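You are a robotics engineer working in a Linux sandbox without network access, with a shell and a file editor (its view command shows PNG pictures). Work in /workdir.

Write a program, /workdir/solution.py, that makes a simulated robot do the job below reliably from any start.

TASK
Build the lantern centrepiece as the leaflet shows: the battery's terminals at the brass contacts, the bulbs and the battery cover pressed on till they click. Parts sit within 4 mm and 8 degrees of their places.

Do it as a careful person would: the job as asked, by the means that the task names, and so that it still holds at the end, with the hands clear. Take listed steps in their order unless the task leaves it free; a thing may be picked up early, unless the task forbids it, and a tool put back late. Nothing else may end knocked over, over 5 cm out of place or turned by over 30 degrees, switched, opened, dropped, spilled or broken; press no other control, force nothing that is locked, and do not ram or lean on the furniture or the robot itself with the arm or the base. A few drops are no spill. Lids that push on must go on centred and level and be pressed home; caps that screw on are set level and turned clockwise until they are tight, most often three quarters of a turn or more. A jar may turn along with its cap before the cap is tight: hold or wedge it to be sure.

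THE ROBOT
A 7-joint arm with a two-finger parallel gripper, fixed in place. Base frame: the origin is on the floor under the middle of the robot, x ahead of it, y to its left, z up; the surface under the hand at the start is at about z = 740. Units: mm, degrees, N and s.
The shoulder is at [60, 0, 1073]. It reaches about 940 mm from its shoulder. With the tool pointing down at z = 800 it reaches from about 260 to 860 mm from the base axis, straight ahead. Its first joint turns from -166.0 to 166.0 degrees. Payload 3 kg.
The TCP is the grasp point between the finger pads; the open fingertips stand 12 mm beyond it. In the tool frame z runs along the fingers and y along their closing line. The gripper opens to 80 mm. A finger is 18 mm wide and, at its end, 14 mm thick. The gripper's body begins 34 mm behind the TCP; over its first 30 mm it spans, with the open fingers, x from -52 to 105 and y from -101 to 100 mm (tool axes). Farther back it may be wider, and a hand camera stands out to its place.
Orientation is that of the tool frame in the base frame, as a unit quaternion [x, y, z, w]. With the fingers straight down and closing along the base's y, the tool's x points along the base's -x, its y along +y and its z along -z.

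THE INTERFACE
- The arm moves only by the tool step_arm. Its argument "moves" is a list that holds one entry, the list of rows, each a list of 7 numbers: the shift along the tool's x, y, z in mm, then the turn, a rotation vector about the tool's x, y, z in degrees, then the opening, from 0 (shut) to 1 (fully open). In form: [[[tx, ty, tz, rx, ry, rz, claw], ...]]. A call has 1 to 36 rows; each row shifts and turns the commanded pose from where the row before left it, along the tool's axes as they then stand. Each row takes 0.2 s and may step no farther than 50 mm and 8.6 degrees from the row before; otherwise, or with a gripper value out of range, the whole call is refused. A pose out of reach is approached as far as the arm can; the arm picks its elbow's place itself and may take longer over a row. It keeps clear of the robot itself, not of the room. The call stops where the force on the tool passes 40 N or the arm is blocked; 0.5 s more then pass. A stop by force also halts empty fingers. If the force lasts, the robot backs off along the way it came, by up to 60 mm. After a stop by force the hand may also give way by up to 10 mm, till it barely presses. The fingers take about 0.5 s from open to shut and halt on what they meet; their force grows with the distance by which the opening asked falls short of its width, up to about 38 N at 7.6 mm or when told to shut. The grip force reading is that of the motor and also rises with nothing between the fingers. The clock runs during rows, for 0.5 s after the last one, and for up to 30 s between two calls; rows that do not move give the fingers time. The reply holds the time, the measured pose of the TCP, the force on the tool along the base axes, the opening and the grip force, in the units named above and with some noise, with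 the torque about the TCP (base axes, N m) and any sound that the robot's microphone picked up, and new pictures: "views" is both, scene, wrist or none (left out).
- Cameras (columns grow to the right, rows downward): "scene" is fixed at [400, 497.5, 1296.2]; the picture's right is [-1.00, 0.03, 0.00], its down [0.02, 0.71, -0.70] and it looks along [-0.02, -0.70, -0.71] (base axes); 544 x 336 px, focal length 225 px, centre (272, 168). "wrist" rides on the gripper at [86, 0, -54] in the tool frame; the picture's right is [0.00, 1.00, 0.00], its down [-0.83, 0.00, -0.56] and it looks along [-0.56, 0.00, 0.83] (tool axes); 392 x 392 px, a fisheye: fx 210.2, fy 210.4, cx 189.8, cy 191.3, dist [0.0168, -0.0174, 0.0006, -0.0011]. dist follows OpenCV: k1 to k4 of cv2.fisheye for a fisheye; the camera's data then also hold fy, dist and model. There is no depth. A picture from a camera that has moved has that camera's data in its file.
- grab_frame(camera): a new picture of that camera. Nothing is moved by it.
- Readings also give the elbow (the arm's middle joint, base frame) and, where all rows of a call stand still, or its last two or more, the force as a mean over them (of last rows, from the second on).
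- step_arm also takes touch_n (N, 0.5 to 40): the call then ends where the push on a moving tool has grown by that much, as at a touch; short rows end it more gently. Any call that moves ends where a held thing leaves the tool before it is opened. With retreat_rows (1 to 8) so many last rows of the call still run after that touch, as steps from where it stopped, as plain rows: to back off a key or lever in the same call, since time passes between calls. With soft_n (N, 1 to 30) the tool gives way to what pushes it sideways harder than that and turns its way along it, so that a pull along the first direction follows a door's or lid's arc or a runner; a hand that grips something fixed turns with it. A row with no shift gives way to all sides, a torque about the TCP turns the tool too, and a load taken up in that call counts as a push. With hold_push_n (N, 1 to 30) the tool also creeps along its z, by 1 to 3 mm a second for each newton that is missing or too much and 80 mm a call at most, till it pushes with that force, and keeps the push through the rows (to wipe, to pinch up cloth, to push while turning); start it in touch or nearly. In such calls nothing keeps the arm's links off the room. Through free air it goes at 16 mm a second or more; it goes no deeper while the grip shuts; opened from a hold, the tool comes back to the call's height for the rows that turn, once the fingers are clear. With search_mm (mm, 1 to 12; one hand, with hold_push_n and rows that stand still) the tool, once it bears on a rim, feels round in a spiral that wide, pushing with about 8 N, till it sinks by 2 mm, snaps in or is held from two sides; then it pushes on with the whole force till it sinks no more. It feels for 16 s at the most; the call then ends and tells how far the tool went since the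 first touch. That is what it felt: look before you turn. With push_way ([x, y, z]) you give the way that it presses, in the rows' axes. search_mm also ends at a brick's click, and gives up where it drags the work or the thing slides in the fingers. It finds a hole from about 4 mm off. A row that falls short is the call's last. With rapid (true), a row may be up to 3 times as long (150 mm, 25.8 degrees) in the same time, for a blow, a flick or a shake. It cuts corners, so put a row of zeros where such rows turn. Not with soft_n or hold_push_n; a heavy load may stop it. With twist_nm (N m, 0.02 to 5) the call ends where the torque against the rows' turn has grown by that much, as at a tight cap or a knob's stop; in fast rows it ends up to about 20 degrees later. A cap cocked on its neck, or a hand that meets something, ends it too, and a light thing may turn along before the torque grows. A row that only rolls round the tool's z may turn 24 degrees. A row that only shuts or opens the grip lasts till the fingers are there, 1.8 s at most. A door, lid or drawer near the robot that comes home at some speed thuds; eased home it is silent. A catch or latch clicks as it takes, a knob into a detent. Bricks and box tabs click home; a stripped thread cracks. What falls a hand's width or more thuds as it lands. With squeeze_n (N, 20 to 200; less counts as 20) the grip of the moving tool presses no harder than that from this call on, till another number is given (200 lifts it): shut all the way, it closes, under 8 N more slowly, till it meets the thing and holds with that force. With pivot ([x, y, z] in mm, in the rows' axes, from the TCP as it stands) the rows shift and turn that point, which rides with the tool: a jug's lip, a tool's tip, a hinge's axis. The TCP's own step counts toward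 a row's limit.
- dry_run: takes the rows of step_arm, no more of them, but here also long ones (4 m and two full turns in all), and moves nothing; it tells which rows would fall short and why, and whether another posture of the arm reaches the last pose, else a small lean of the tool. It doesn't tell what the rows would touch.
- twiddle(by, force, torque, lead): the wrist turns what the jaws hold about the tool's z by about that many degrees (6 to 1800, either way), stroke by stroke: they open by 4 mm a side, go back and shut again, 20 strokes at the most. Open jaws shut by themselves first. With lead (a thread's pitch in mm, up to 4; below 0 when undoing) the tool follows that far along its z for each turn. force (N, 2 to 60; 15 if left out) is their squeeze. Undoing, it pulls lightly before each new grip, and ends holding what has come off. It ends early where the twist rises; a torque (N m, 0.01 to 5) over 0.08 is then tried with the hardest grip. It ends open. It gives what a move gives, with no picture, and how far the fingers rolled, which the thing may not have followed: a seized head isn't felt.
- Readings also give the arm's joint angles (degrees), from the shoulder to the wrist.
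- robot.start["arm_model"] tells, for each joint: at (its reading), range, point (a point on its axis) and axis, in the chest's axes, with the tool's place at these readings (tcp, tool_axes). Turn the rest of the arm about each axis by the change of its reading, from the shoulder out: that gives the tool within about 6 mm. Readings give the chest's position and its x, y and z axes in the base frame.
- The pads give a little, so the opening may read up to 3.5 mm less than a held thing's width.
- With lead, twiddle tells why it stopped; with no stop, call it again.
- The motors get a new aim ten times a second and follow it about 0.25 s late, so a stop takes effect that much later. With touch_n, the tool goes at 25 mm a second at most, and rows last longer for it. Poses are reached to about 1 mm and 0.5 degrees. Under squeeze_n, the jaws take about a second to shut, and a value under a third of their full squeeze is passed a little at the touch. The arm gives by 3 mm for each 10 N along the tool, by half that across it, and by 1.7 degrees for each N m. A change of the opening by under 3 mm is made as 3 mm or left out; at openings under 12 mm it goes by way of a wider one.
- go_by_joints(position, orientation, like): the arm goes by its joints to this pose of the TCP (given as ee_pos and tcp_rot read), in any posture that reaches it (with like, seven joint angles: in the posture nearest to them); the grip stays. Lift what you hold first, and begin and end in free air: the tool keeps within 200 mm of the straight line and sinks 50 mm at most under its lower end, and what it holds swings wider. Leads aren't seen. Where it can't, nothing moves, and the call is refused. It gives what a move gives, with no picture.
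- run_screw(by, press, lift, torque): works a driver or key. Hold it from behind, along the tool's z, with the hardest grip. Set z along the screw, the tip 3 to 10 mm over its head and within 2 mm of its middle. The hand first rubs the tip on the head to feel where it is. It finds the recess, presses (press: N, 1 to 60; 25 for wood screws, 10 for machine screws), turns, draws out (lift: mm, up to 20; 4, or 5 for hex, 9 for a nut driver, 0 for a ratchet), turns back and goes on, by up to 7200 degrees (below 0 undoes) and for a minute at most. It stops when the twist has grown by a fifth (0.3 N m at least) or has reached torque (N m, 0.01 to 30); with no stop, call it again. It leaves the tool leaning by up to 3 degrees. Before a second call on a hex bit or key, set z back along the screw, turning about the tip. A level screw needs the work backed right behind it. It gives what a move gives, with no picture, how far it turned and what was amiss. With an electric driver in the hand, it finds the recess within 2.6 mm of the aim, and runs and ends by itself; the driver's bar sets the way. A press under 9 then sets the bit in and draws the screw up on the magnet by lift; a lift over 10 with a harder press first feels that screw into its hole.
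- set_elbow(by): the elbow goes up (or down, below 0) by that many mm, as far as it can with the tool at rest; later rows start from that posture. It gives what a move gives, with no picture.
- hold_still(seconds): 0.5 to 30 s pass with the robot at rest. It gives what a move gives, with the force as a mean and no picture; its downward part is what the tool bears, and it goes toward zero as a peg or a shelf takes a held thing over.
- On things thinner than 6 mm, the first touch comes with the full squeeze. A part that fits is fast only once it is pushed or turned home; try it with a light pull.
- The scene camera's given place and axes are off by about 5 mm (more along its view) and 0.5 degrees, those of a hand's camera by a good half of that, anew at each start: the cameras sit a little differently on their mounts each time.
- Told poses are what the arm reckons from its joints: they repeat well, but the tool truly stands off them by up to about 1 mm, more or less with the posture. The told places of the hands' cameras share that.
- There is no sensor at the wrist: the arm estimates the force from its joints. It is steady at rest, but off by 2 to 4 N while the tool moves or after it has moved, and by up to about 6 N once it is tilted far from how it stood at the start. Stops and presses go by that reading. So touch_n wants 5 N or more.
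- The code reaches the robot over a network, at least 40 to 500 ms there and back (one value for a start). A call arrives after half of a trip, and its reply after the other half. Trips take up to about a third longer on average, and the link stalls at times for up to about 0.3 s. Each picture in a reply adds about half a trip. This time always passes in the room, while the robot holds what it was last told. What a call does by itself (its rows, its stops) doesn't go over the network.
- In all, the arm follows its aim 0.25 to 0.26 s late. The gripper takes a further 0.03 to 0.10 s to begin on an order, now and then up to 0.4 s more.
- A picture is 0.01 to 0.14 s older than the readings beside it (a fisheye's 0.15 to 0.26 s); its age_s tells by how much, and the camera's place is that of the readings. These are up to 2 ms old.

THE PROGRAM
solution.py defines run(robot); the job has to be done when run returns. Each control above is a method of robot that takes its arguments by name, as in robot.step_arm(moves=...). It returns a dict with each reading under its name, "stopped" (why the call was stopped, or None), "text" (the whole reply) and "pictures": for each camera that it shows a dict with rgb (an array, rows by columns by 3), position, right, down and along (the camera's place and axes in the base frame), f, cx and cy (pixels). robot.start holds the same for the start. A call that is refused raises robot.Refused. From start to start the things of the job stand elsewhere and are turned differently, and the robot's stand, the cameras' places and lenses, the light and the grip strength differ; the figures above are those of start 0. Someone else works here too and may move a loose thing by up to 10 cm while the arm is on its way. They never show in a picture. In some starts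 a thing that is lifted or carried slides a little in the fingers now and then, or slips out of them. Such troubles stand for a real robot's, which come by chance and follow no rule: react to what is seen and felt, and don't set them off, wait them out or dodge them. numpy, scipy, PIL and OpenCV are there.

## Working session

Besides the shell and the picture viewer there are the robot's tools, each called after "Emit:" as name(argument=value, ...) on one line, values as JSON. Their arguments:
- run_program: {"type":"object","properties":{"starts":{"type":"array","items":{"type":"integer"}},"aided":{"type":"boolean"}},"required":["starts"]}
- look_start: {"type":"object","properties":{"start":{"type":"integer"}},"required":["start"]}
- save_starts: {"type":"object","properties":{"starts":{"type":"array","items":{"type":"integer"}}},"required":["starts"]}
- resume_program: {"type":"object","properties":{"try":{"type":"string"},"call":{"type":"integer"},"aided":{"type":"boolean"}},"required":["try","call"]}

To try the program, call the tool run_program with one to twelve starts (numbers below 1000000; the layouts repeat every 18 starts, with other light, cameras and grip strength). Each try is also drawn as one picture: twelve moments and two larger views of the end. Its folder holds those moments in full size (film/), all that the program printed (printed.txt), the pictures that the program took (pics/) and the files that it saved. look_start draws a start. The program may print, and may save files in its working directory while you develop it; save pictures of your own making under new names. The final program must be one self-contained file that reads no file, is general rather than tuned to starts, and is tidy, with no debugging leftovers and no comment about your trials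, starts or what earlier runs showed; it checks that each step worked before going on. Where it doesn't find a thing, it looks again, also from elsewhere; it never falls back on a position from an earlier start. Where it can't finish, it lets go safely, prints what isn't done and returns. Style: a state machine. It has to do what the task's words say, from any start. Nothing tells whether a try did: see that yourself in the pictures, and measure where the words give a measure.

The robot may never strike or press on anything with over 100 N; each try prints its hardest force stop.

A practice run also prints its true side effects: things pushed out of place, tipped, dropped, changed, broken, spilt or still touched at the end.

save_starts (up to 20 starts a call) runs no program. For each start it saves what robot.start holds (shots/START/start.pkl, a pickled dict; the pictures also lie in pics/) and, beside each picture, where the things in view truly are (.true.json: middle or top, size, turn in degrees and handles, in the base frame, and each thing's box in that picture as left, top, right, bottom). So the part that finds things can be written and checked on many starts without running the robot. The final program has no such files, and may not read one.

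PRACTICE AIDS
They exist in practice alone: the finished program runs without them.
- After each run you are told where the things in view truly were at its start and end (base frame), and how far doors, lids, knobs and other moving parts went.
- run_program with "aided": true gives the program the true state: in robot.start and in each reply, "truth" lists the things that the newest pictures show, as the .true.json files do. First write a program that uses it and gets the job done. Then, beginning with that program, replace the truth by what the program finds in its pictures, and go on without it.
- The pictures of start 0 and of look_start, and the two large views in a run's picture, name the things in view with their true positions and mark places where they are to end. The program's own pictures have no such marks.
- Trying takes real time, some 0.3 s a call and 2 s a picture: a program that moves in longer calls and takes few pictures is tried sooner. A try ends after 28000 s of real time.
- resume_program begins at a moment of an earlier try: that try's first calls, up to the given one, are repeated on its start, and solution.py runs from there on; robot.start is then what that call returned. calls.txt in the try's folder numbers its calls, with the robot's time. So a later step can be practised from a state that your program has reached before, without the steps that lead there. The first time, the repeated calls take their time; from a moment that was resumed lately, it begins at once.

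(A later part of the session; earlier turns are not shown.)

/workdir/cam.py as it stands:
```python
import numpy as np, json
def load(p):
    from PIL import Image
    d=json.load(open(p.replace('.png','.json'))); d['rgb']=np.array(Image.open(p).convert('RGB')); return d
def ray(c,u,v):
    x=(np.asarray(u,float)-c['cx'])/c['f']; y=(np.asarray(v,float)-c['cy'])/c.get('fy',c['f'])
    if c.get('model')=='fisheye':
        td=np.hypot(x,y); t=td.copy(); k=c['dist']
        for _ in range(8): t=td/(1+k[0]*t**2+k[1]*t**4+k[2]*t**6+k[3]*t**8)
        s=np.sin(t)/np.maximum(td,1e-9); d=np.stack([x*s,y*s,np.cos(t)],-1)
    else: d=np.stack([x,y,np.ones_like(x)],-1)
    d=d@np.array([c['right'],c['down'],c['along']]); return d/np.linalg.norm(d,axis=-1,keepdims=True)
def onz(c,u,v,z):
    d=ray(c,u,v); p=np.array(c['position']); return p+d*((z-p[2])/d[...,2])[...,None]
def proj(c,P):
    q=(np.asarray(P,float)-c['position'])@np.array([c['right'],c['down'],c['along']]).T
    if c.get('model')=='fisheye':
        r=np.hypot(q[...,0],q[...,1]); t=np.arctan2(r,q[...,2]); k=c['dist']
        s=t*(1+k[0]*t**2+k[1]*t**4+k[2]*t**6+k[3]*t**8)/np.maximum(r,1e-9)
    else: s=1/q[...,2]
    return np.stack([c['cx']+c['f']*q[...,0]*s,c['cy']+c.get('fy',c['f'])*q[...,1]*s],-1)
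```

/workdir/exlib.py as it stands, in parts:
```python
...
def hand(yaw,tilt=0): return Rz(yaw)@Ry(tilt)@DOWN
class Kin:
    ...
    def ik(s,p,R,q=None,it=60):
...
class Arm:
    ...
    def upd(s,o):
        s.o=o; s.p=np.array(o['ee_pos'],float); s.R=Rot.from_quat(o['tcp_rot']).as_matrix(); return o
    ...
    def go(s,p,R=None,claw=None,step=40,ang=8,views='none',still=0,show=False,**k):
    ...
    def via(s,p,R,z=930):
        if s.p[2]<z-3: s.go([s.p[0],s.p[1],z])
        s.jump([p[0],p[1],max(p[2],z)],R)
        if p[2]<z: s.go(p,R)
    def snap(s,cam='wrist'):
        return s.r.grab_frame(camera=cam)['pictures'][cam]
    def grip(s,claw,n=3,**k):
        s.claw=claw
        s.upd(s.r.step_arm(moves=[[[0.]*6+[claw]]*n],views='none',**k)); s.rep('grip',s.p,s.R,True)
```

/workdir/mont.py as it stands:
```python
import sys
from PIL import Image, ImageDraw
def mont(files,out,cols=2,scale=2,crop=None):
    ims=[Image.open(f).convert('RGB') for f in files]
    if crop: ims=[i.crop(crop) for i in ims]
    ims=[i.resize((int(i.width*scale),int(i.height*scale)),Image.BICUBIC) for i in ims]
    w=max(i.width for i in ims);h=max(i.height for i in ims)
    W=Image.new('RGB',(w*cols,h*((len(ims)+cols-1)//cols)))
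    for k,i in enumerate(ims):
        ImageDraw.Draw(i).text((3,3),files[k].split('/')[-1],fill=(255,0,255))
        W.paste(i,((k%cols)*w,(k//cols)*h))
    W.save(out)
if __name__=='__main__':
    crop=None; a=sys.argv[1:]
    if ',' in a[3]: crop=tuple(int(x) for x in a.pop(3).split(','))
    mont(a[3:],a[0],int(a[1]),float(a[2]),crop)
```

View /workdir/v/m.png

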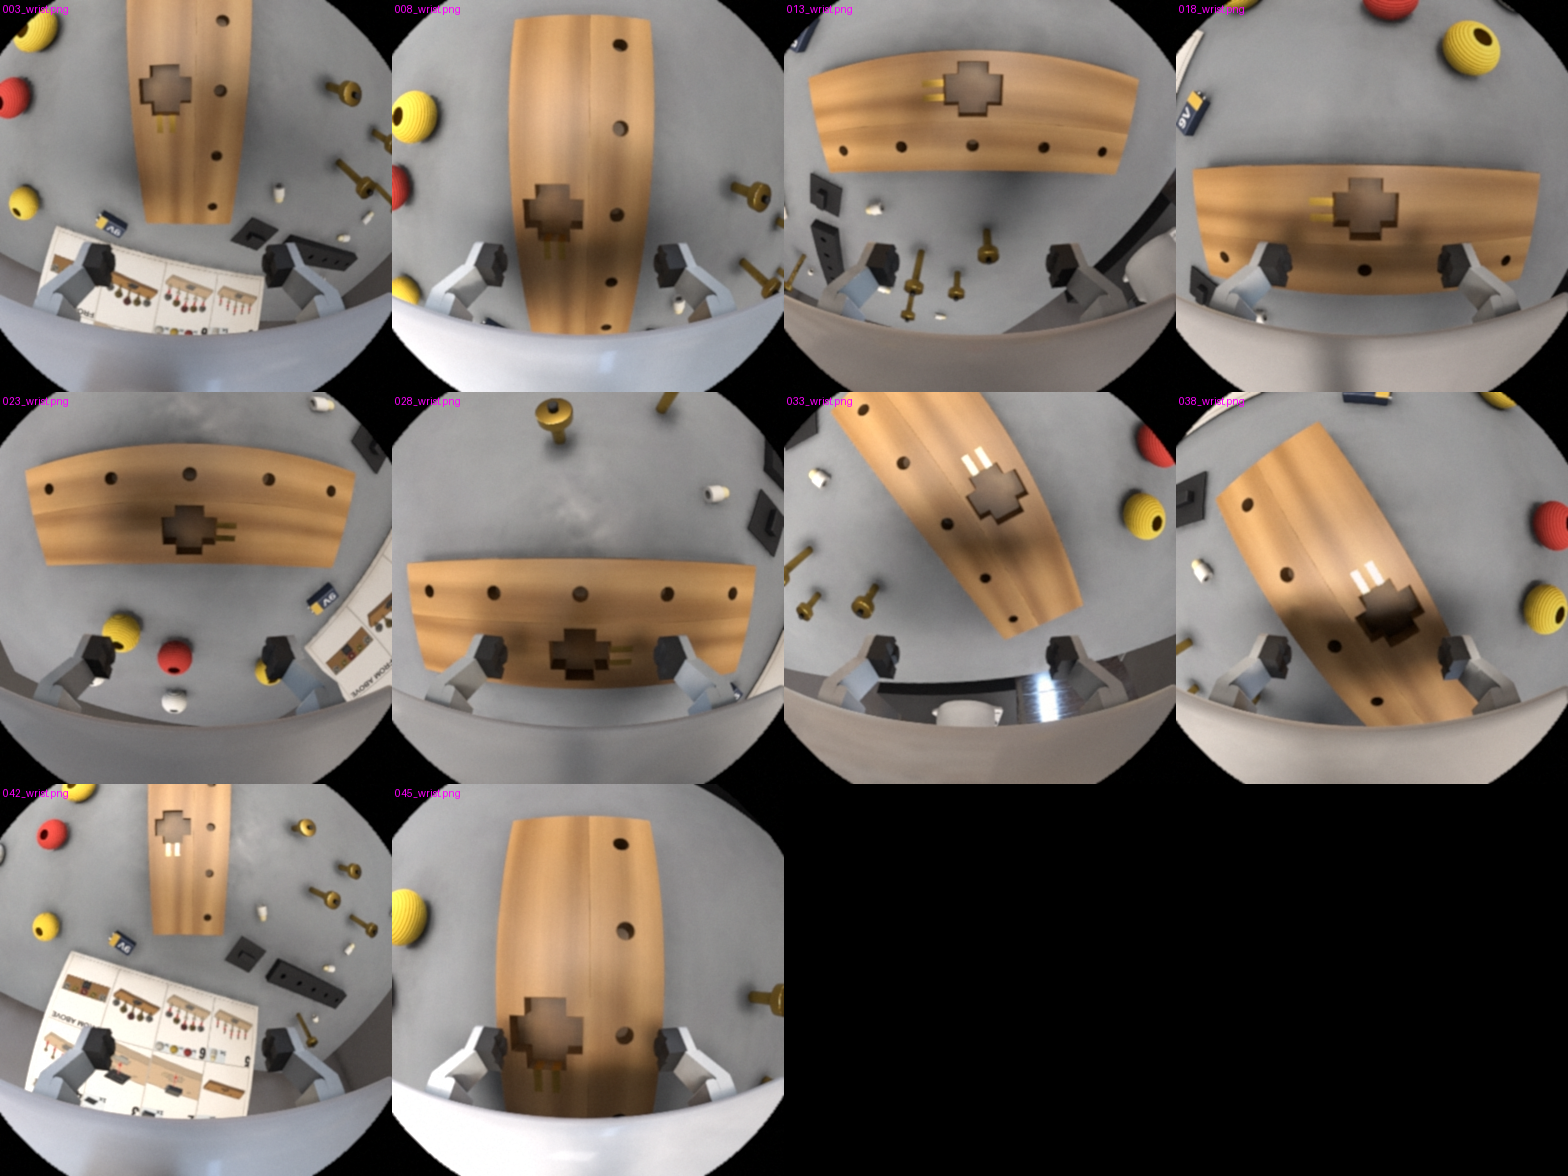

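View /workdir/v/m2.png

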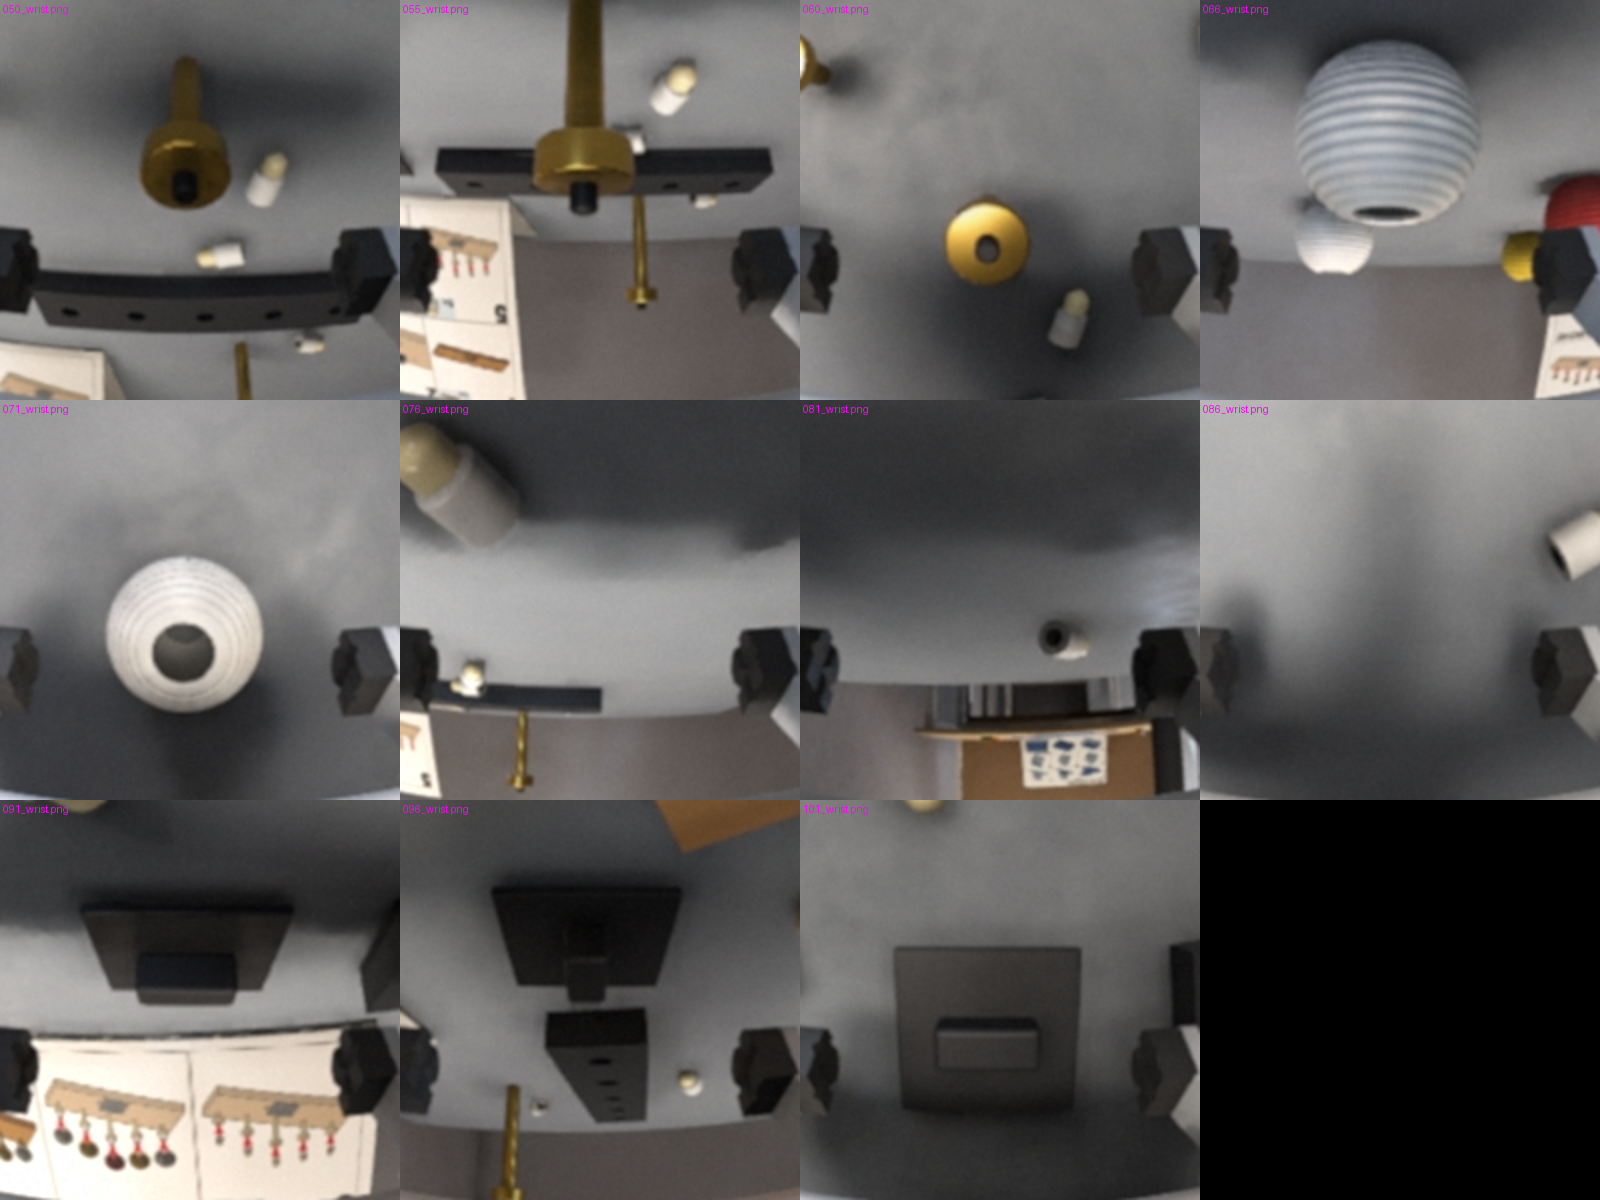

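```bash
cd /workdir; cat >> cam.py <<'E'
import cv2
def ortho(c,centre,yaw,z,w,h,res):
    a=np.radians(yaw); u=(np.arange(int(w*res))+.5)/res-w/2; v=h/2-(np.arange(int(h*res))+.5)/res
    U,V=np.meshgrid(u,v)
    P=np.stack([centre[0]+U*np.cos(a)-V*np.sin(a),centre[1]+U*np.sin(a)+V*np.cos(a),np.full_like(U,z)],-1)
    q=proj(c,P).astype(np.float32)
    return cv2.remap(c['rgb'],q[...,0],q[...,1],cv2.INTER_CUBIC)
def grid(im,w,h,res,step=10):
    im=im.copy()
    for x in np.arange(-200,201,step):
        X=int(round((x+w/2)*res)); Y=int(round((h/2-x)*res))
        if 0<=X<im.shape[1]: im[:8,X]=(255,0,255); im[::6,X]=(255,0,255) if x else (0,255,255)
        if 0<=Y<im.shape[0]: im[Y,:8]=(255,0,255); im[Y,::6]=(255,0,255) if x else (0,255,255)
    return im
E
python3 -c "
from cam import *
from PIL import Image
P='runs/005_start0/pics/'
ims=[grid(ortho(load(P+n+'_wrist.png'),(552,-107),22,768,360,130,4),360,130,4) for n in ('018','028')]
Image.fromarray(np.vstack(ims)).save('v/m.png')
"
```

```text
(no output)
```

View /workdir/v/m.png

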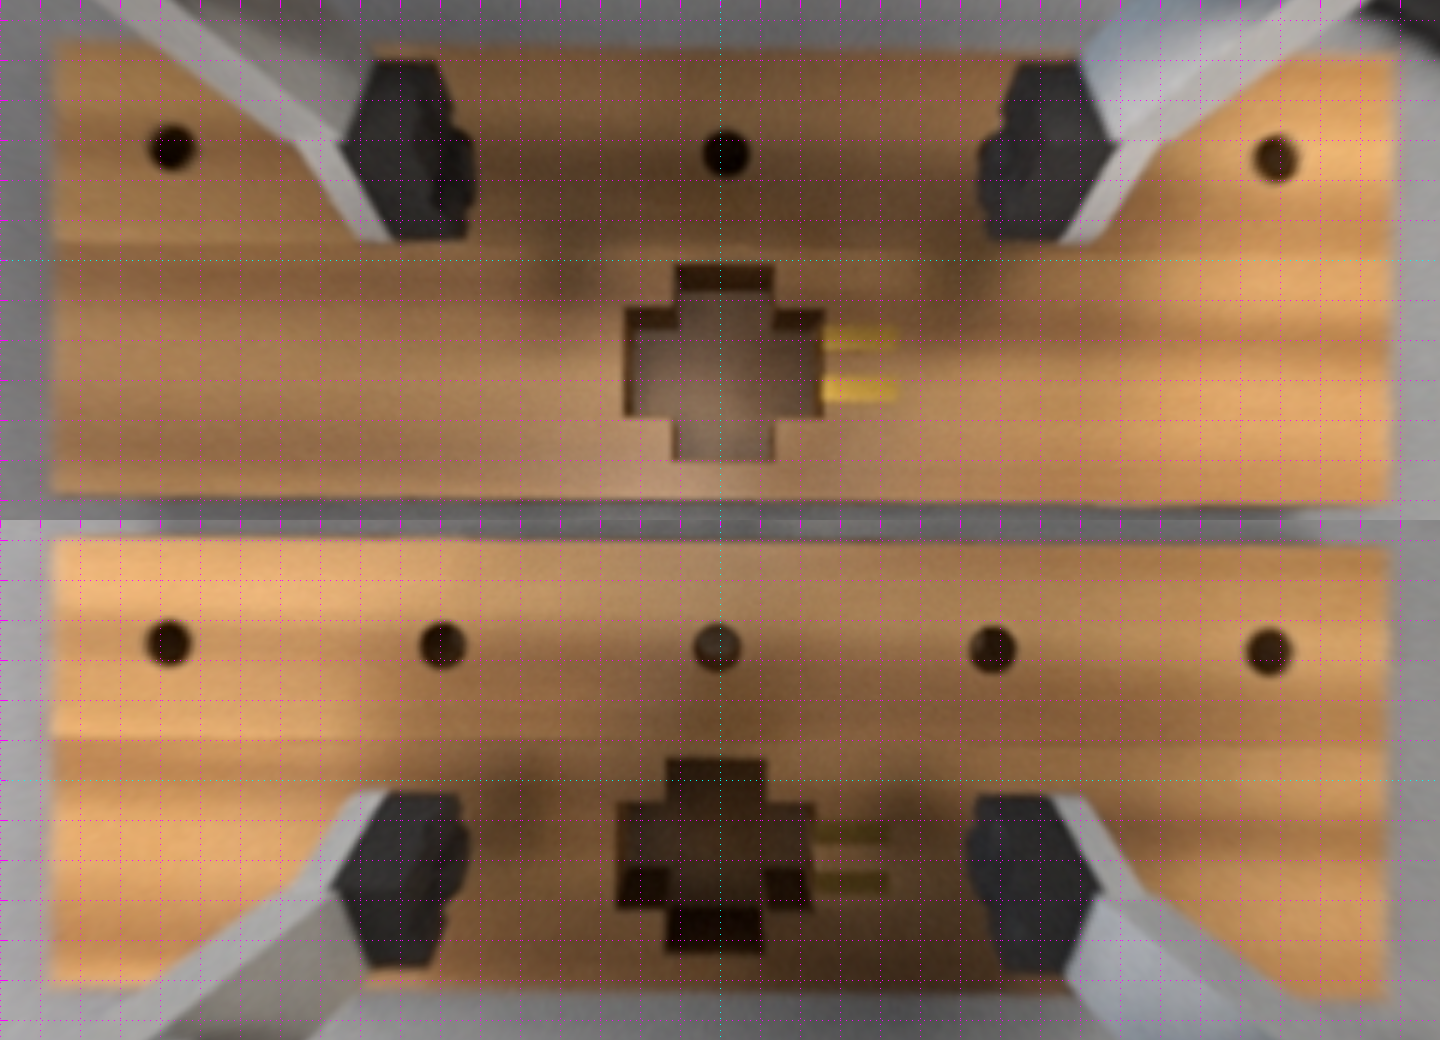

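```bash
cd /workdir; cat > meas.py <<'E'
from cam import *
from scipy.spatial.transform import Rotation as Rot
from scipy.optimize import least_squares
from PIL import Image
np.set_printoptions(suppress=True,precision=2,linewidth=200)
def Rz(a): return Rot.from_euler('z',a,degrees=True).as_matrix()
def corr(c,d):
    A=np.array([c['right'],c['down'],c['along']]).T; A=Rot.from_matrix(A).as_matrix()
    o=dict(c); o['position']=np.array(c['position'])+A@d[:3]; B=A@Rot.from_rotvec(d[3:6],degrees=True).as_matrix()
    o['right'],o['down'],o['along']=B.T; return o
def measure(c,uv,nr,W,reach):
    im=c['rgb'].astype(np.float32); s=np.arange(-reach-1,reach+1.01,.25)
    tg=nr[:,::-1]*[1,-1]; pr=0
    for k in (-.7,0,.7):
        q=(uv[:,None]+nr[:,None]*s[None,:,None]+k*tg[:,None]).astype(np.float32)
        pr=pr+cv2.remap(im,q[...,0],q[...,1],cv2.INTER_CUBIC)/3
    g=(pr[:,6:]-pr[:,:-6])/1.5; s=s[3:-3]
    G=np.where(np.abs(W).sum(1)[:,None]>0,(g*W[:,None]).sum(2),np.linalg.norm(g,axis=2)/1.7)
    i=np.argmax(G[:,1:-1]*np.exp(-.5*(s[1:-1]/reach)**2),1)+1; r=np.arange(len(i))
    for _ in range(3):
        i=np.clip(i+(G[r,i+1]>G[r,i])-(G[r,i-1]>G[r,i]).astype(int),1,len(s)-2)
    a,b,d=G[r,i-1],G[r,i],G[r,i+1]
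    off=s[i]+.25*np.clip(.5*(a-d)/np.minimum(a-2*b+d,-1e-6),-1,1)
    ok=(b>3)&(b>=a)&(b>=d)
    return off,ok
HM=np.zeros((392,392),np.uint8)
cv2.circle(HM,(190,191),215,1,-1); HM[290:]=0
cv2.fillPoly(HM,[np.array([(25,300),(78,237),(120,237),(120,300)]),np.array([(255,300),(255,237),(300,237),(355,300)])],0)
HM[:4]=0;HM[:,:4]=0;HM[:,-4:]=0
def vis(uv):
    u=np.clip(np.round(uv).astype(int),0,391); return HM[u[:,1],u[:,0]]>0
def seg(a,b,n):
    a=np.array(a,float);b=np.array(b,float); t=((np.arange(n)+1)/(n+1))[:,None]; return a+(b-a)*t,np.tile((b-a)/np.linalg.norm(b-a),(n,1))
def circ(c,r,n,a0=0,a1=360):
    a=np.radians(a0+(np.arange(n)+.5)/n*(a1-a0)); return c+r*np.stack([np.cos(a),np.sin(a),0*a],1),np.stack([-np.sin(a),np.cos(a),0*a],1)
def run(views,model,x0,sig,cam=lambda c,x,i:c,reaches=(6,4,3,2,2,1.5,1.5),out=None,fix=None):
    x=np.array(x0,float)
    for reach in reaches:
        obs=[]
        for i,c in enumerate(views):
            cc=cam(c,x,i); P,T,W=model(x,cc,cam(c,np.array(x0,float),i)); uv=proj(cc,P); t=proj(cc,P+.1*T)-uv; t/=np.linalg.norm(t,axis=1,keepdims=True)
            nr=t[:,::-1]*[-1,1]; off,ok=measure(c,uv,nr,W,reach); ok&=vis(uv); obs.append((uv+nr*off[:,None],nr,ok))
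        def res(x):
            r=[]
            for i,c in enumerate(views):
                cc=cam(c,x,i); P,T,W=model(x,cc,cam(c,np.array(x0,float),i)); q,nr,ok=obs[i]; r.append(((proj(cc,P)-q)*nr).sum(1)[ok]/.3)
            return np.concatenate(r+[(x-x0)/sig])
        s=least_squares(res,x,loss='cauchy',f_scale=max(1,reach/1.5),max_nfev=15); x=s.x
    print('n',len(s.fun),'med res px',np.median(np.abs(s.fun))*.3)
    ims=[]
    for i,c in enumerate(views):
        cc=cam(c,x,i); uv=proj(cc,model(x,cc,cam(c,np.array(x0,float),i))[0]); m=uv.mean(0); h=max(40,np.abs(uv-m).max()*1.1); k=200/h
        im=cv2.warpAffine(c['rgb'],np.array([[k,0,200-k*m[0]],[0,k,200-k*m[1]]]),(400,400),flags=cv2.INTER_CUBIC)
        im=(255*(im/255.)**.7).astype(np.uint8)
        for p,ok in zip((uv-m)*k+200,obs[i][2]): cv2.circle(im,tuple(np.round(p).astype(int)),1,(0,255,0) if ok else (255,0,0),-1)
        ims.append(im)
    return x,ims
E
cat > m_foot.py <<'E'
from meas import *
import glob
V=[load(f) for f in sorted(glob.glob('runs/005_start0/pics/*wrist.png'))[1:11]]
names='fx fy yaw ztop L Wd pitch hy hr px py pl pw nl nw'.split()
x0=[552,-107,22,768,170,57.5,70,30,6,0,-22,25.2,13.7,12.7,25]+[0]*6+[0]*(6*len(V))
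sig=np.array([5,5,2,.01,.01,1,1,2,1,2,2,2,2,2,2]+[3,3,3,.3,.3,.3]+[.3,.3,.3,.05,.05,.05]*len(V))
sig[3]=1
def model(x,c,c0):
    fx,fy,yaw,z,L,Wd,pitch,hy,hr,px,py,pl,pw,nl,nw=x[:15]; E=[];W=[]
    cp=Rz(-22)@(c0['position']-np.array([552,-107,768]))
    C=[(-L,-Wd),(L,-Wd),(L,Wd),(-L,Wd)]
    for k,(n,out) in enumerate([(30,cp[1]<-57.5),(10,cp[0]>170),(30,cp[1]>57.5),(10,cp[0]<-170)]):
        if not out: E.append(seg([*C[k],0],[*C[(k+1)%4],0],n)); W+=[(-1,0,1)]*n
    for k in range(-2,3): E.append(circ([k*pitch,hy,0],hr,16)); W+=[(1,.3,-.3)]*16
    C=np.array([(pl,-pw),(pl,pw),(nl,pw),(nl,nw),(-nl,nw),(-nl,pw),(-pl,pw),(-pl,-pw),(-nl,-pw),(-nl,-nw),(nl,-nw),(nl,-pw)])+[px,py]
    for k in range(12):
        n=6 if k%3==0 else 3
        E.append(seg([*C[k],0],[*C[(k+1)%12],0],n)); W+=[(1,.3,-.3)]*n
    R=Rz(yaw)
    return np.vstack([e[0] for e in E])@R.T+[fx,fy,z],np.vstack([e[1] for e in E])@R.T,np.array(W,float)
x,ims=run(V,model,x0,sig,lambda c,x,i:corr(c,x[15:21]+x[21+6*i:27+6*i]))
print(dict(zip(names,np.round(x[:15],2).tolist()))); print(x[15:21]); print(x[21:].reshape(-1,6))
np.save('d0.npy',x[15:21])
Image.fromarray(np.hstack([ims[k] for k in (1,3,5,9)])).save('v/m.png')
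E
time python3 m_foot.py
```

```text
n 1696 med res px 0.1461815472724606
{'fx': 552.41, 'fy': -107.31, 'yaw': 21.67, 'ztop': 766.18, 'L': 170.0, 'Wd': 57.56, 'pitch': 70.09, 'hy': 30.57, 'hr': 5.89, 'px': -0.1, 'py': -22.5, 'pl': 25.51, 'pw': 13.99, 'nl': 13.01, 'nw': 25.04}
[ 1.46  2.22 -0.77 -0.03 -0.17 -0.14]
[[-0.23  0.03 -0.16  0.    0.   -0.02]
 [ 0.14 -0.06  0.08  0.04  0.   -0.01]
 [-0.13 -0.04  0.27  0.01  0.01  0.01]
 [-0.08 -0.04  0.41  0.02  0.   -0.05]
 [ 0.   -0.17  0.05 -0.02 -0.03 -0.  ]
 [ 0.15  0.01 -0.03 -0.03 -0.02  0.02]
 [ 0.12  0.11 -0.01 -0.01  0.    0.01]
 [ 0.03  0.1  -0.18  0.    0.01  0.01]
 [ 0.04  0.16 -0.16 -0.02  0.02 -0.01]
 [-0.08 -0.07 -0.01  0.01 -0.    0.01]]
real	0m19.512s
user	0m23.070s
sys	0m0.093s
```

```bash
cd /workdir; cat > m_parts.py <<'E'
from meas import *
P='runs/005_start0/pics/'; d0=np.load('d0.npy')
def L(*n,P=P): return [corr(load(P+k+'_wrist.png'),d0) for k in n]
def cyl(c0,base,ax,r,z0,z1,n):
    v=np.array(c0['position'])-base; v-=ax*(v@ax); d=np.linalg.norm(v); v/=d; s=np.cross(ax,v); a=np.arccos(min(r/d,1)); E=[]
    for sg in (1,-1):
        o=base+r*(np.cos(a)*v+sg*np.sin(a)*s); E.append(seg(o+ax*z0,o+ax*z1,n))
    return E
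def arc(c0,base,r,z,near,n,span=75):
    v=np.array(c0['position'])-base; a=np.degrees(np.arctan2(v[1],v[0]))+(0 if near else 180)
    return circ(np.array([base[0],base[1],z]),r,n,a-span,a+span)
Z=np.array([0,0,1.])
def pack(E): 
    p=np.vstack([e[0] for e in E]); return p,np.vstack([e[1] for e in E]),np.zeros_like(p)
def stem(x,c,c0):
    b=np.array([x[0],x[1],0]); rr,rh,z0,z1,z2,z3,rp=x[2:9]
    return pack(cyl(c,b,Z,rr,745,785,8)+cyl(c,b,Z,rh,z1+2,z2-2,3)+[arc(c,b,rr,z0,1,6,60),arc(c,b,rh,z1,1,14),arc(c,b,rh,z2,0,14),arc(c,b,rp,z3,1,4,50),arc(c,b,rp,z2,1,4,50)][:3]+[arc(c,b,rp,z2,1,4,50)]+cyl(c,b,Z,rp,z2+1,z2+6,3))
I=[]
x,ims=run(L('050','055','060'),stem,[540,247,5,14,740,805,815,823,3.5],np.array([3,3,1,1,2,3,3,3,1.]),reaches=(5,4,3,2,1.5,1.5)); print('stem',x); I+=ims
def lant(x,c,c0):
    b=np.array([x[0],x[1],x[2]]); v=b-c['position']; d=np.linalg.norm(v); v/=d; s=np.cross(v,Z); s/=np.linalg.norm(s); t=np.cross(v,s)
    a=np.radians(np.r_[np.arange(-40,41,8),np.arange(140,221,8)])[:,None]; r=x[3]; rr=r*np.sqrt(1-r*r/d/d)
    E=[(b-v*r*r/d+rr*(np.cos(a)*s+np.sin(a)*t),-np.sin(a)*s+np.cos(a)*t),circ(np.array([x[0],x[1],x[4]]),x[5],20)]
    return pack(E)
x,ims=run(L('066','071'),lant,[491,-442,763.5,26.5,787,10],np.array([3,3,3,2,3,3.]),reaches=(5,4,3,2,1.5,1.5)); print('lantern',x); I+=ims
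def cover(x,c,c0):
    R=Rz(x[2]); l,w,z,rl,rw,zr=x[3:9]; E=[]
    for (l,w,z,n) in ((l,w,z,8),(rl,rw,zr,4)):
        C=[(-l,-w,z),(l,-w,z),(l,w,z),(-l,w,z)]
        E+=[seg(C[k],C[(k+1)%4],n) for k in range(4)]
    p,t,w=pack(E); return p@R.T+[x[0],x[1],0],t@R.T,w
x,ims=run(L('091','096','101'),cover,[716,74,-97,30,29,747,15,5,760],np.array([3,3,3,3,3,3,3,3,3.]),reaches=(6,5,4,3,2,1.5,1.5)); print('cover',x); I+=ims
Image.fromarray(np.vstack([np.hstack(I[:4]),np.hstack(I[4:8])])).save('v/m.png')
E
time python3 m_parts.py
```

```text
n 189 med res px 0.20926624844866978
stem [539.8  247.25   5.48  13.39 740.05 802.58 814.   823.     3.73]
n 85 med res px 0.14238733985585772
lantern [ 491.12 -441.69  762.77   26.91  785.46    9.17]
n 128 med res px 0.18636665126274363
cover [715.94  74.65 -97.48  29.97  28.76 744.36  15.6    6.03 758.13]
real	0m1.892s
user	0m1.972s
sys	0m0.108s
```

View /workdir/v/m.png

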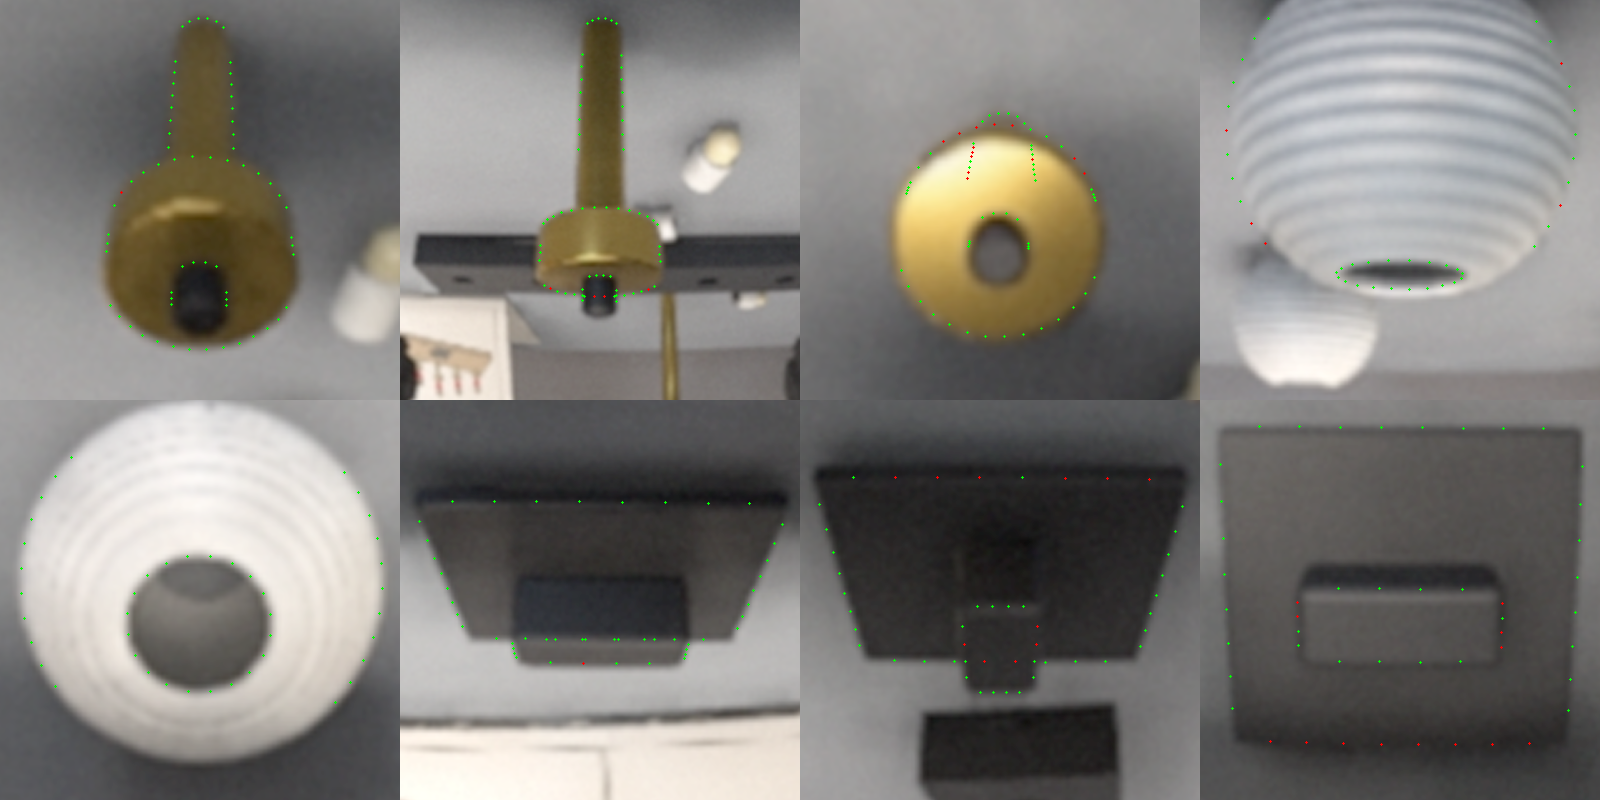

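```bash
cd /workdir; cat > ex3.py <<'E'
FC=np.array([552.4,-107.3,0]); FY=21.67
def F(x,y,z): return FC+Rz(FY)@[x,y,0]+[0,0,z]
def fine(a,p,R,n=3):
    for i in range(n):
        a.go(p,R,show=True)
def run(robot):
    a=Arm(robot)
    print('A'); R=hand(FY); a.via(F(-60,-10,790),R); a.grip(0,1)
    fine(a,F(-60,-10,790),R,4); fine(a,F(-60.3,-10,790),R,1); fine(a,F(-60.6,-10,790),R,1);fine(a,F(-60.6,-9.5,790),R,2)
    for i in range(2): a.upd(robot.step_arm(moves=[[[0,0,0,0,0,0,0]]*2],views='none')); print(a.p,a.o['tcp_rot'])
    print('B'); a.go(F(-60,-10,770),R,step=2,touch_n=6); a.go(F(-60,-10,790),R); a.go(F(0,-22.5,790),R); a.go(F(0,-22.5,750),R,step=2,touch_n=6); a.go(F(0,-22.5,800),R)
    print('D'); a.grip(.85,1); R=hand(-17); a.via([775,-148,790],R); a.snap(); a.go([775,-148,761],R,step=15); a.grip(0,1); a.snap(); a.go([775,-148,800],R,show=True); a.snap()
    R=hand(FY+90); a.via(F(0,-22.5,800),R); a.snap(); fine(a,F(0,-22.5,793),R,2); a.snap(); a.go(F(0,-22.5,780.5),R,step=2,touch_n=6,show=True); a.grip(.75,2); a.go(F(0,-22.5,830),R); a.snap()
    a.grip(0,1); a.go(F(0,-22.5,790),R); a.go(F(0,-22.5,770),R,step=2,touch_n=6,show=True); a.go(F(0,-22.5,830),R)
    print('C'); a.grip(.4,1); R=hand(82.5); a.via([716,74.6,790],R); a.snap(); a.go([716,74.6,759.5],R,step=15); a.grip(0,1); a.snap(); a.go([716,74.6,800],R,show=True); a.snap()
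    a.via([400,400,1190],hand(90,-100),z=1000); a.snap('scene'); a.snap()
    R=hand(FY); a.via(F(0,-22.5,800),R); fine(a,F(0,-22.5,790),R,2); a.snap()
    for z in (786,785,784,783,782,781,780,779,778,777): a.go(F(0,-22.5,z),R,still=3,show=True)
    a.grip(.4,2); a.go(F(0,-22.5,830),R); a.snap()
E
cat exlib.py ex3.py > solution.py; python3 -c "
import pickle
exec(open('exlib.py').read())
d=pickle.load(open('shots/0/start.pkl','rb')); k=Kin(d)
for t in (-80,-100,-120): print(k.ik([400,400,1190],hand(90,t)),k.ik([400,400,1190],hand(-90,-t)))
"
```

```text
(array([[  37.57,  -21.22,    0.05,  142.1 ,  101.57,   52.78, -121.37]]), array([0.])) (array([[ -26.37,  -39.66,   52.42,  144.26,  115.72,   82.35, -206.  ]]), array([454.17]))
(array([[  33.19,  -16.81,    0.19,  146.43,  120.27,   72.18, -137.47]]), array([0.])) (array([[ -42.22,  -96.  ,   83.62,  162.01,  161.  ,  100.29, -206.  ]]), array([484.49]))
(array([[  31.7 ,   -7.66,    0.39,  148.61,  132.53,   95.68, -147.54]]), array([0.])) (array([[ -21.14,  -96.  ,   99.28,  169.27,  161.  ,   71.38, -206.  ]]), array([652.54]))
```

Emit:
run_program(starts=[0])

```text
start 0: the program ran to its end; ended at 112 s after 75 calls; force stops 2, the hardest at 51 N; side effects: none; picture: runs/006_start0/film.png
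truly, at the start (base frame, mm): oak centrepiece foot middle [552.0, -107.0, 754.0], turned 22.0 degrees; short stem middle [471.0, 43.0, 769.0], turned 165.0 degrees; small white lantern middle [668.0, -479.0, 763.0], turned 95.0 degrees; medium stem middle [548.0, 126.0, 781.0], turned 84.0 degrees; small yellow lantern middle [527.0, -299.0, 763.0], turned 146.0 degrees; long stem middle [806.0, 295.0, 794.0], turned -37.0 degrees; small red lantern middle [615.0, -321.0, 763.0], turned 90.0 degrees; medium stem middle [540.0, 247.0, 781.0], turned -90.0 degrees; small yellow lantern middle [786.0, -304.0, 763.0], turned 155.0 degrees; short stem middle [475.0, 159.0, 769.0], turned -131.0 degrees; small white lantern middle [491.0, -442.0, 763.0], turned -42.0 degrees; block battery middle [775.0, -148.0, 748.0], turned -107.0 degrees; lantern bulb middle [631.0, 60.0, 748.0], turned 38.0 degrees; lantern bulb middle [598.0, 290.0, 748.0], turned 164.0 degrees; lantern bulb middle [450.0, 366.0, 748.0], turned 177.0 degrees; lantern bulb middle [663.0, 267.0, 748.0], turned -72.0 degrees
truly, at the end (base frame, mm): oak centrepiece foot middle [552.0, -108.0, 754.0], turned 22.0 degrees; short stem middle [471.0, 43.0, 769.0], turned 165.0 degrees; medium stem middle [548.0, 126.0, 781.0], turned 84.0 degrees; small yellow lantern middle [527.0, -299.0, 763.0], turned 146.0 degrees; long stem middle [806.0, 295.0, 794.0], turned -37.0 degrees; small red lantern middle [615.0, -321.0, 763.0], turned 90.0 degrees; medium stem middle [540.0, 247.0, 781.0], turned -90.0 degrees; small yellow lantern middle [786.0, -304.0, 763.0], turned 155.0 degrees; short stem middle [475.0, 159.0, 769.0], turned -131.0 degrees; small white lantern middle [491.0, -442.0, 763.0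], turned -42.0 degrees; lantern bulb middle [631.0, 60.0, 748.0], turned 38.0 degrees; lantern bulb middle [598.0, 290.0, 748.0], turned 164.0 degrees; lantern bulb middle [450.0, 366.0, 748.0], turned 177.0 degrees; lantern bulb middle [663.0, 267.0, 748.0], turned -72.0 degrees; lantern bulb middle [799.0, 356.0, 748.0], turned 64.0 degrees; battery cover middle [560.0, -129.0, 776.0], turned -158.0 degrees
 -128.7  777.1] err [-0.21 -0.49  7.1 ] ang 0.3 F [0.3, -0.9, 2.8] gap 0.0 29.8 stopped in row 10: the force on the tool changed b t 61.7 []
C
grip [ 560.9 -128.6  829.7] err [0. 0. 0.] ang 0.0 F [-0.7, -1.5, -0.5] gap 31.9 0.1 None t 64.3 ['mean force: [-0.76, -1.5, -0.57]']
grip [716.2  75.1 759.3] err [0. 0. 0.] ang 0.0 F [0.2, -1.7, 1.6] gap 13.2 37.8 None t 73.2 ['mean force: [0.24, -1.54, 1.64]']
go [716.   74.1 799.1] err [ 0.  -0.5 -0.9] ang 0.1 F [-0.2, -0.3, 1.2] gap 13.3 38.4 None t 74.9 []
go [ 560.4 -128.3  790.1] err [-0.31 -0.09  0.1 ] ang 0.3 F [1.1, -1.5, -0.6] gap 13.3 38.2 None t 89.7 []
go [ 561.3 -128.1  790. ] err [0.59 0.11 0.  ] ang 0.4 F [0.2, -1.9, 0.1] gap 13.3 38.0 None t 90.8 []
go [ 561.2 -128.2  786.5] err [0.49 0.01 0.5 ] ang 0.4 F [0.6, -0.7, 2.4] gap 13.3 37.8 None t 93.0 ['mean force: [1.17, -0.21, 2.3]']
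go [ 561.  -128.2  786.3] err [0.29 0.01 1.3 ] ang 0.4 F [2.4, 0.4, 6.5] gap 13.3 38.3 None t 94.7 ['mean force: [2.38, 0.19, 6.24]']
go [ 561.2 -128.3  786.2] err [ 0.49 -0.09  2.2 ] ang 0.2 F [1.3, 1.5, 10.5] gap 13.3 37.6 None t 96.4 ['mean force: [1.08, 1.57, 10.67]']
go [ 561.2 -128.4  786. ] err [ 0.49 -0.19  3.  ] ang 0.3 F [1.1, 2.0, 17.0] gap 13.3 37.6 None t 98.1 ['mean force: [0.95, 1.94, 16.87]']
go [ 561.3 -128.1  785. ] err [0.59 0.11 3.  ] ang 0.3 F [-1.4, 2.9, 24.5] gap 13.3 37.9 None t 99.8 ['mean force: [-1.45, 3.08, 24.58]', 'heard: snap']
go [ 561.4 -128.1  784.9] err [0.69 0.11 3.9 ] ang 0.2 F [-3.2, 2.4, 33.7] gap 13.3 37.8 None t 101.5 ['mean force: [-3.16, 2.51, 33.72]']
go [ 561.1 -128.2  784.4] err [0.39 0.01 4.4 ] ang 0.4 F [-2.3, 0.0, 7.4] gap 13.3 37.6 stopped in row 3: the force on the tool passed its t 102.8 ['mean force: [-3.66, 3.05, 41.73]', 'stops so far: 1, the hardest at 43 N']
go [ 561.2 -128.2  784.4] err [0.49 0.01 5.4 ] ang 0.2 F [-7.4, 2.1, 20.6] gap 13.3 37.8 None t 104.5 ['mean force: [-5.76, 1.65, 19.51]', 'stops so far: 1, the hardest at 43 N']
go [ 561.2 -128.2  784.4] err [0.49 0.01 6.4 ] ang 0.2 F [-11.5, 3.1, 33.8] gap 13.3 38.6 None t 106.2 ['mean force: [-11.13, 3.05, 34.12]', 'stops so far: 1, the hardest at 43 N']
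go [ 561.  -128.2  784.3] err [0.29 0.01 7.3 ] ang 0.2 F [-4.4, 0.2, 8.5] gap 13.3 37.2 stopped in row 2: the force on the tool passed its t 107.3 ['stops so far: 2, the hardest at 51 N']
grip [ 561.  -128.2  784.4] err [0. 0. 0.] ang 0.0 F [1.1, -0.3, 1.2] gap 32.2 0.1 None t 109.7 ['mean force: [0.83, -0.32, 2.66]', 'stops so far: 2, the hardest at 51 N']
```

```bash
cd /workdir; head -24 runs/006_start0/printed.txt | sed "s/stopped in row \([0-9]*\).* t /STOP\1 t /; s/\['mean.*//" | cut -c1-140; P=runs/006_start0/pics; python3 mont.py v/m.png 5 1.6 90,130,290,330 $(ls $P/*wrist.png | tail -n +2); python3 mont.py v/m2.png 1 3 170,80,380,260 $(ls $P/*scene.png | tail -n 1)
```

```text
A
grip [ 500.7 -138.5  789.6] err [0. 0. 0.] ang 0.0 F [0.4, -2.0, 2.4] gap 0.0 29.5 None t 5.1 
go [ 500.5 -138.5  790.6] err [0.17 0.25 0.6 ] ang 0.3 F [1.3, -1.8, 1.5] gap 0.0 29.6 None t 6.2 []
go [ 500.5 -139.6  789.7] err [ 0.17 -0.85 -0.3 ] ang 0.4 F [0.7, -1.4, 2.1] gap 0.0 29.2 None t 7.3 []
go [ 499.4 -138.5  789.7] err [-0.93  0.25 -0.3 ] ang 0.4 F [0.7, -0.2, 0.6] gap 0.0 29.2 None t 8.3 []
go [ 500.8 -138.6  790.9] err [0.47 0.15 0.9 ] ang 0.3 F [-0.4, -0.6, 0.7] gap 0.0 28.7 None t 9.4 []
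go [ 500.7 -138.8  789.7] err [ 0.65  0.06 -0.3 ] ang 0.4 F [0.6, -2.3, 1.1] gap 0.0 29.7 None t 10.5 []
go [ 498.8 -139.3  789.7] err [-0.98 -0.33 -0.3 ] ang 0.5 F [1.3, -2.5, 1.5] gap 0.0 29.5 None t 11.6 []
go [ 500.3 -138.2  790.1] err [0.71 0.31 0.1 ] ang 0.3 F [1.4, -2.4, 1.6] gap 0.0 29.3 None t 12.7 []
go [ 499.1 -138.1  789.6] err [-0.49  0.41 -0.4 ] ang 0.3 F [1.2, -2.1, 2.0] gap 0.0 29.6 None t 13.8 []
[ 499.3 -138.2  789.7] [-0.188, 0.982, 0.001, -0.001]
[ 499.3 -138.2  789.7] [-0.188, 0.982, 0.001, -0.001]
B
go [ 499.4 -138.5  779.9] err [-0.93  0.25  9.9 ] ang 0.2 F [-0.9, -1.0, 1.0] gap 0.0 30.0 STOP7 t 18.5 []
go [ 560.9 -128.2  760.1] err [ 0.19  0.01 10.1 ] ang 0.3 F [-1.6, 0.3, 1.6] gap 0.0 29.2 STOP18 t 25.4 []
D
grip [ 560.6 -128.2  800. ] err [0. 0. 0.] ang 0.0 F [-0.2, 0.3, 0.7] gap 68.2 0.0 None t 27.9 
grip [ 773.9 -148.7  760.3] err [0. 0. 0.] ang 0.0 F [0.3, -1.3, 1.1] gap 47.1 37.8 None t 37.6 
go [ 775.6 -147.2  800.1] err [0.6 0.8 0.1] ang 0.1 F [0.2, -0.5, 2.2] gap 47.1 38.1 None t 39.3 []
go [ 560.5 -128.   792.3] err [-0.21  0.21 -0.7 ] ang 0.4 F [0.5, 0.7, 2.0] gap 47.1 37.7 None t 49.1 []
go [ 560.4 -128.   793.8] err [-0.31  0.21  0.8 ] ang 0.4 F [1.5, -0.5, 2.2] gap 47.1 38.0 None t 50.2 []
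go [ 561.  -128.2  780. ] err [ 0.29  0.01 -0.5 ] ang 0.4 F [-3.2, -2.0, 1.7] gap 47.1 38.4 None t 53.0 []
grip [ 561.1 -128.2  780. ] err [0. 0. 0.] ang 0.0 F [-2.5, -2.1, 0.0] gap 60.1 0.1 None t 54.5 
grip [ 560.  -127.7  829.5] err [0. 0. 0.] ang 0.0 F [0.6, -0.1, -1.3] gap 0.0 29.1 None t 57.8 
```

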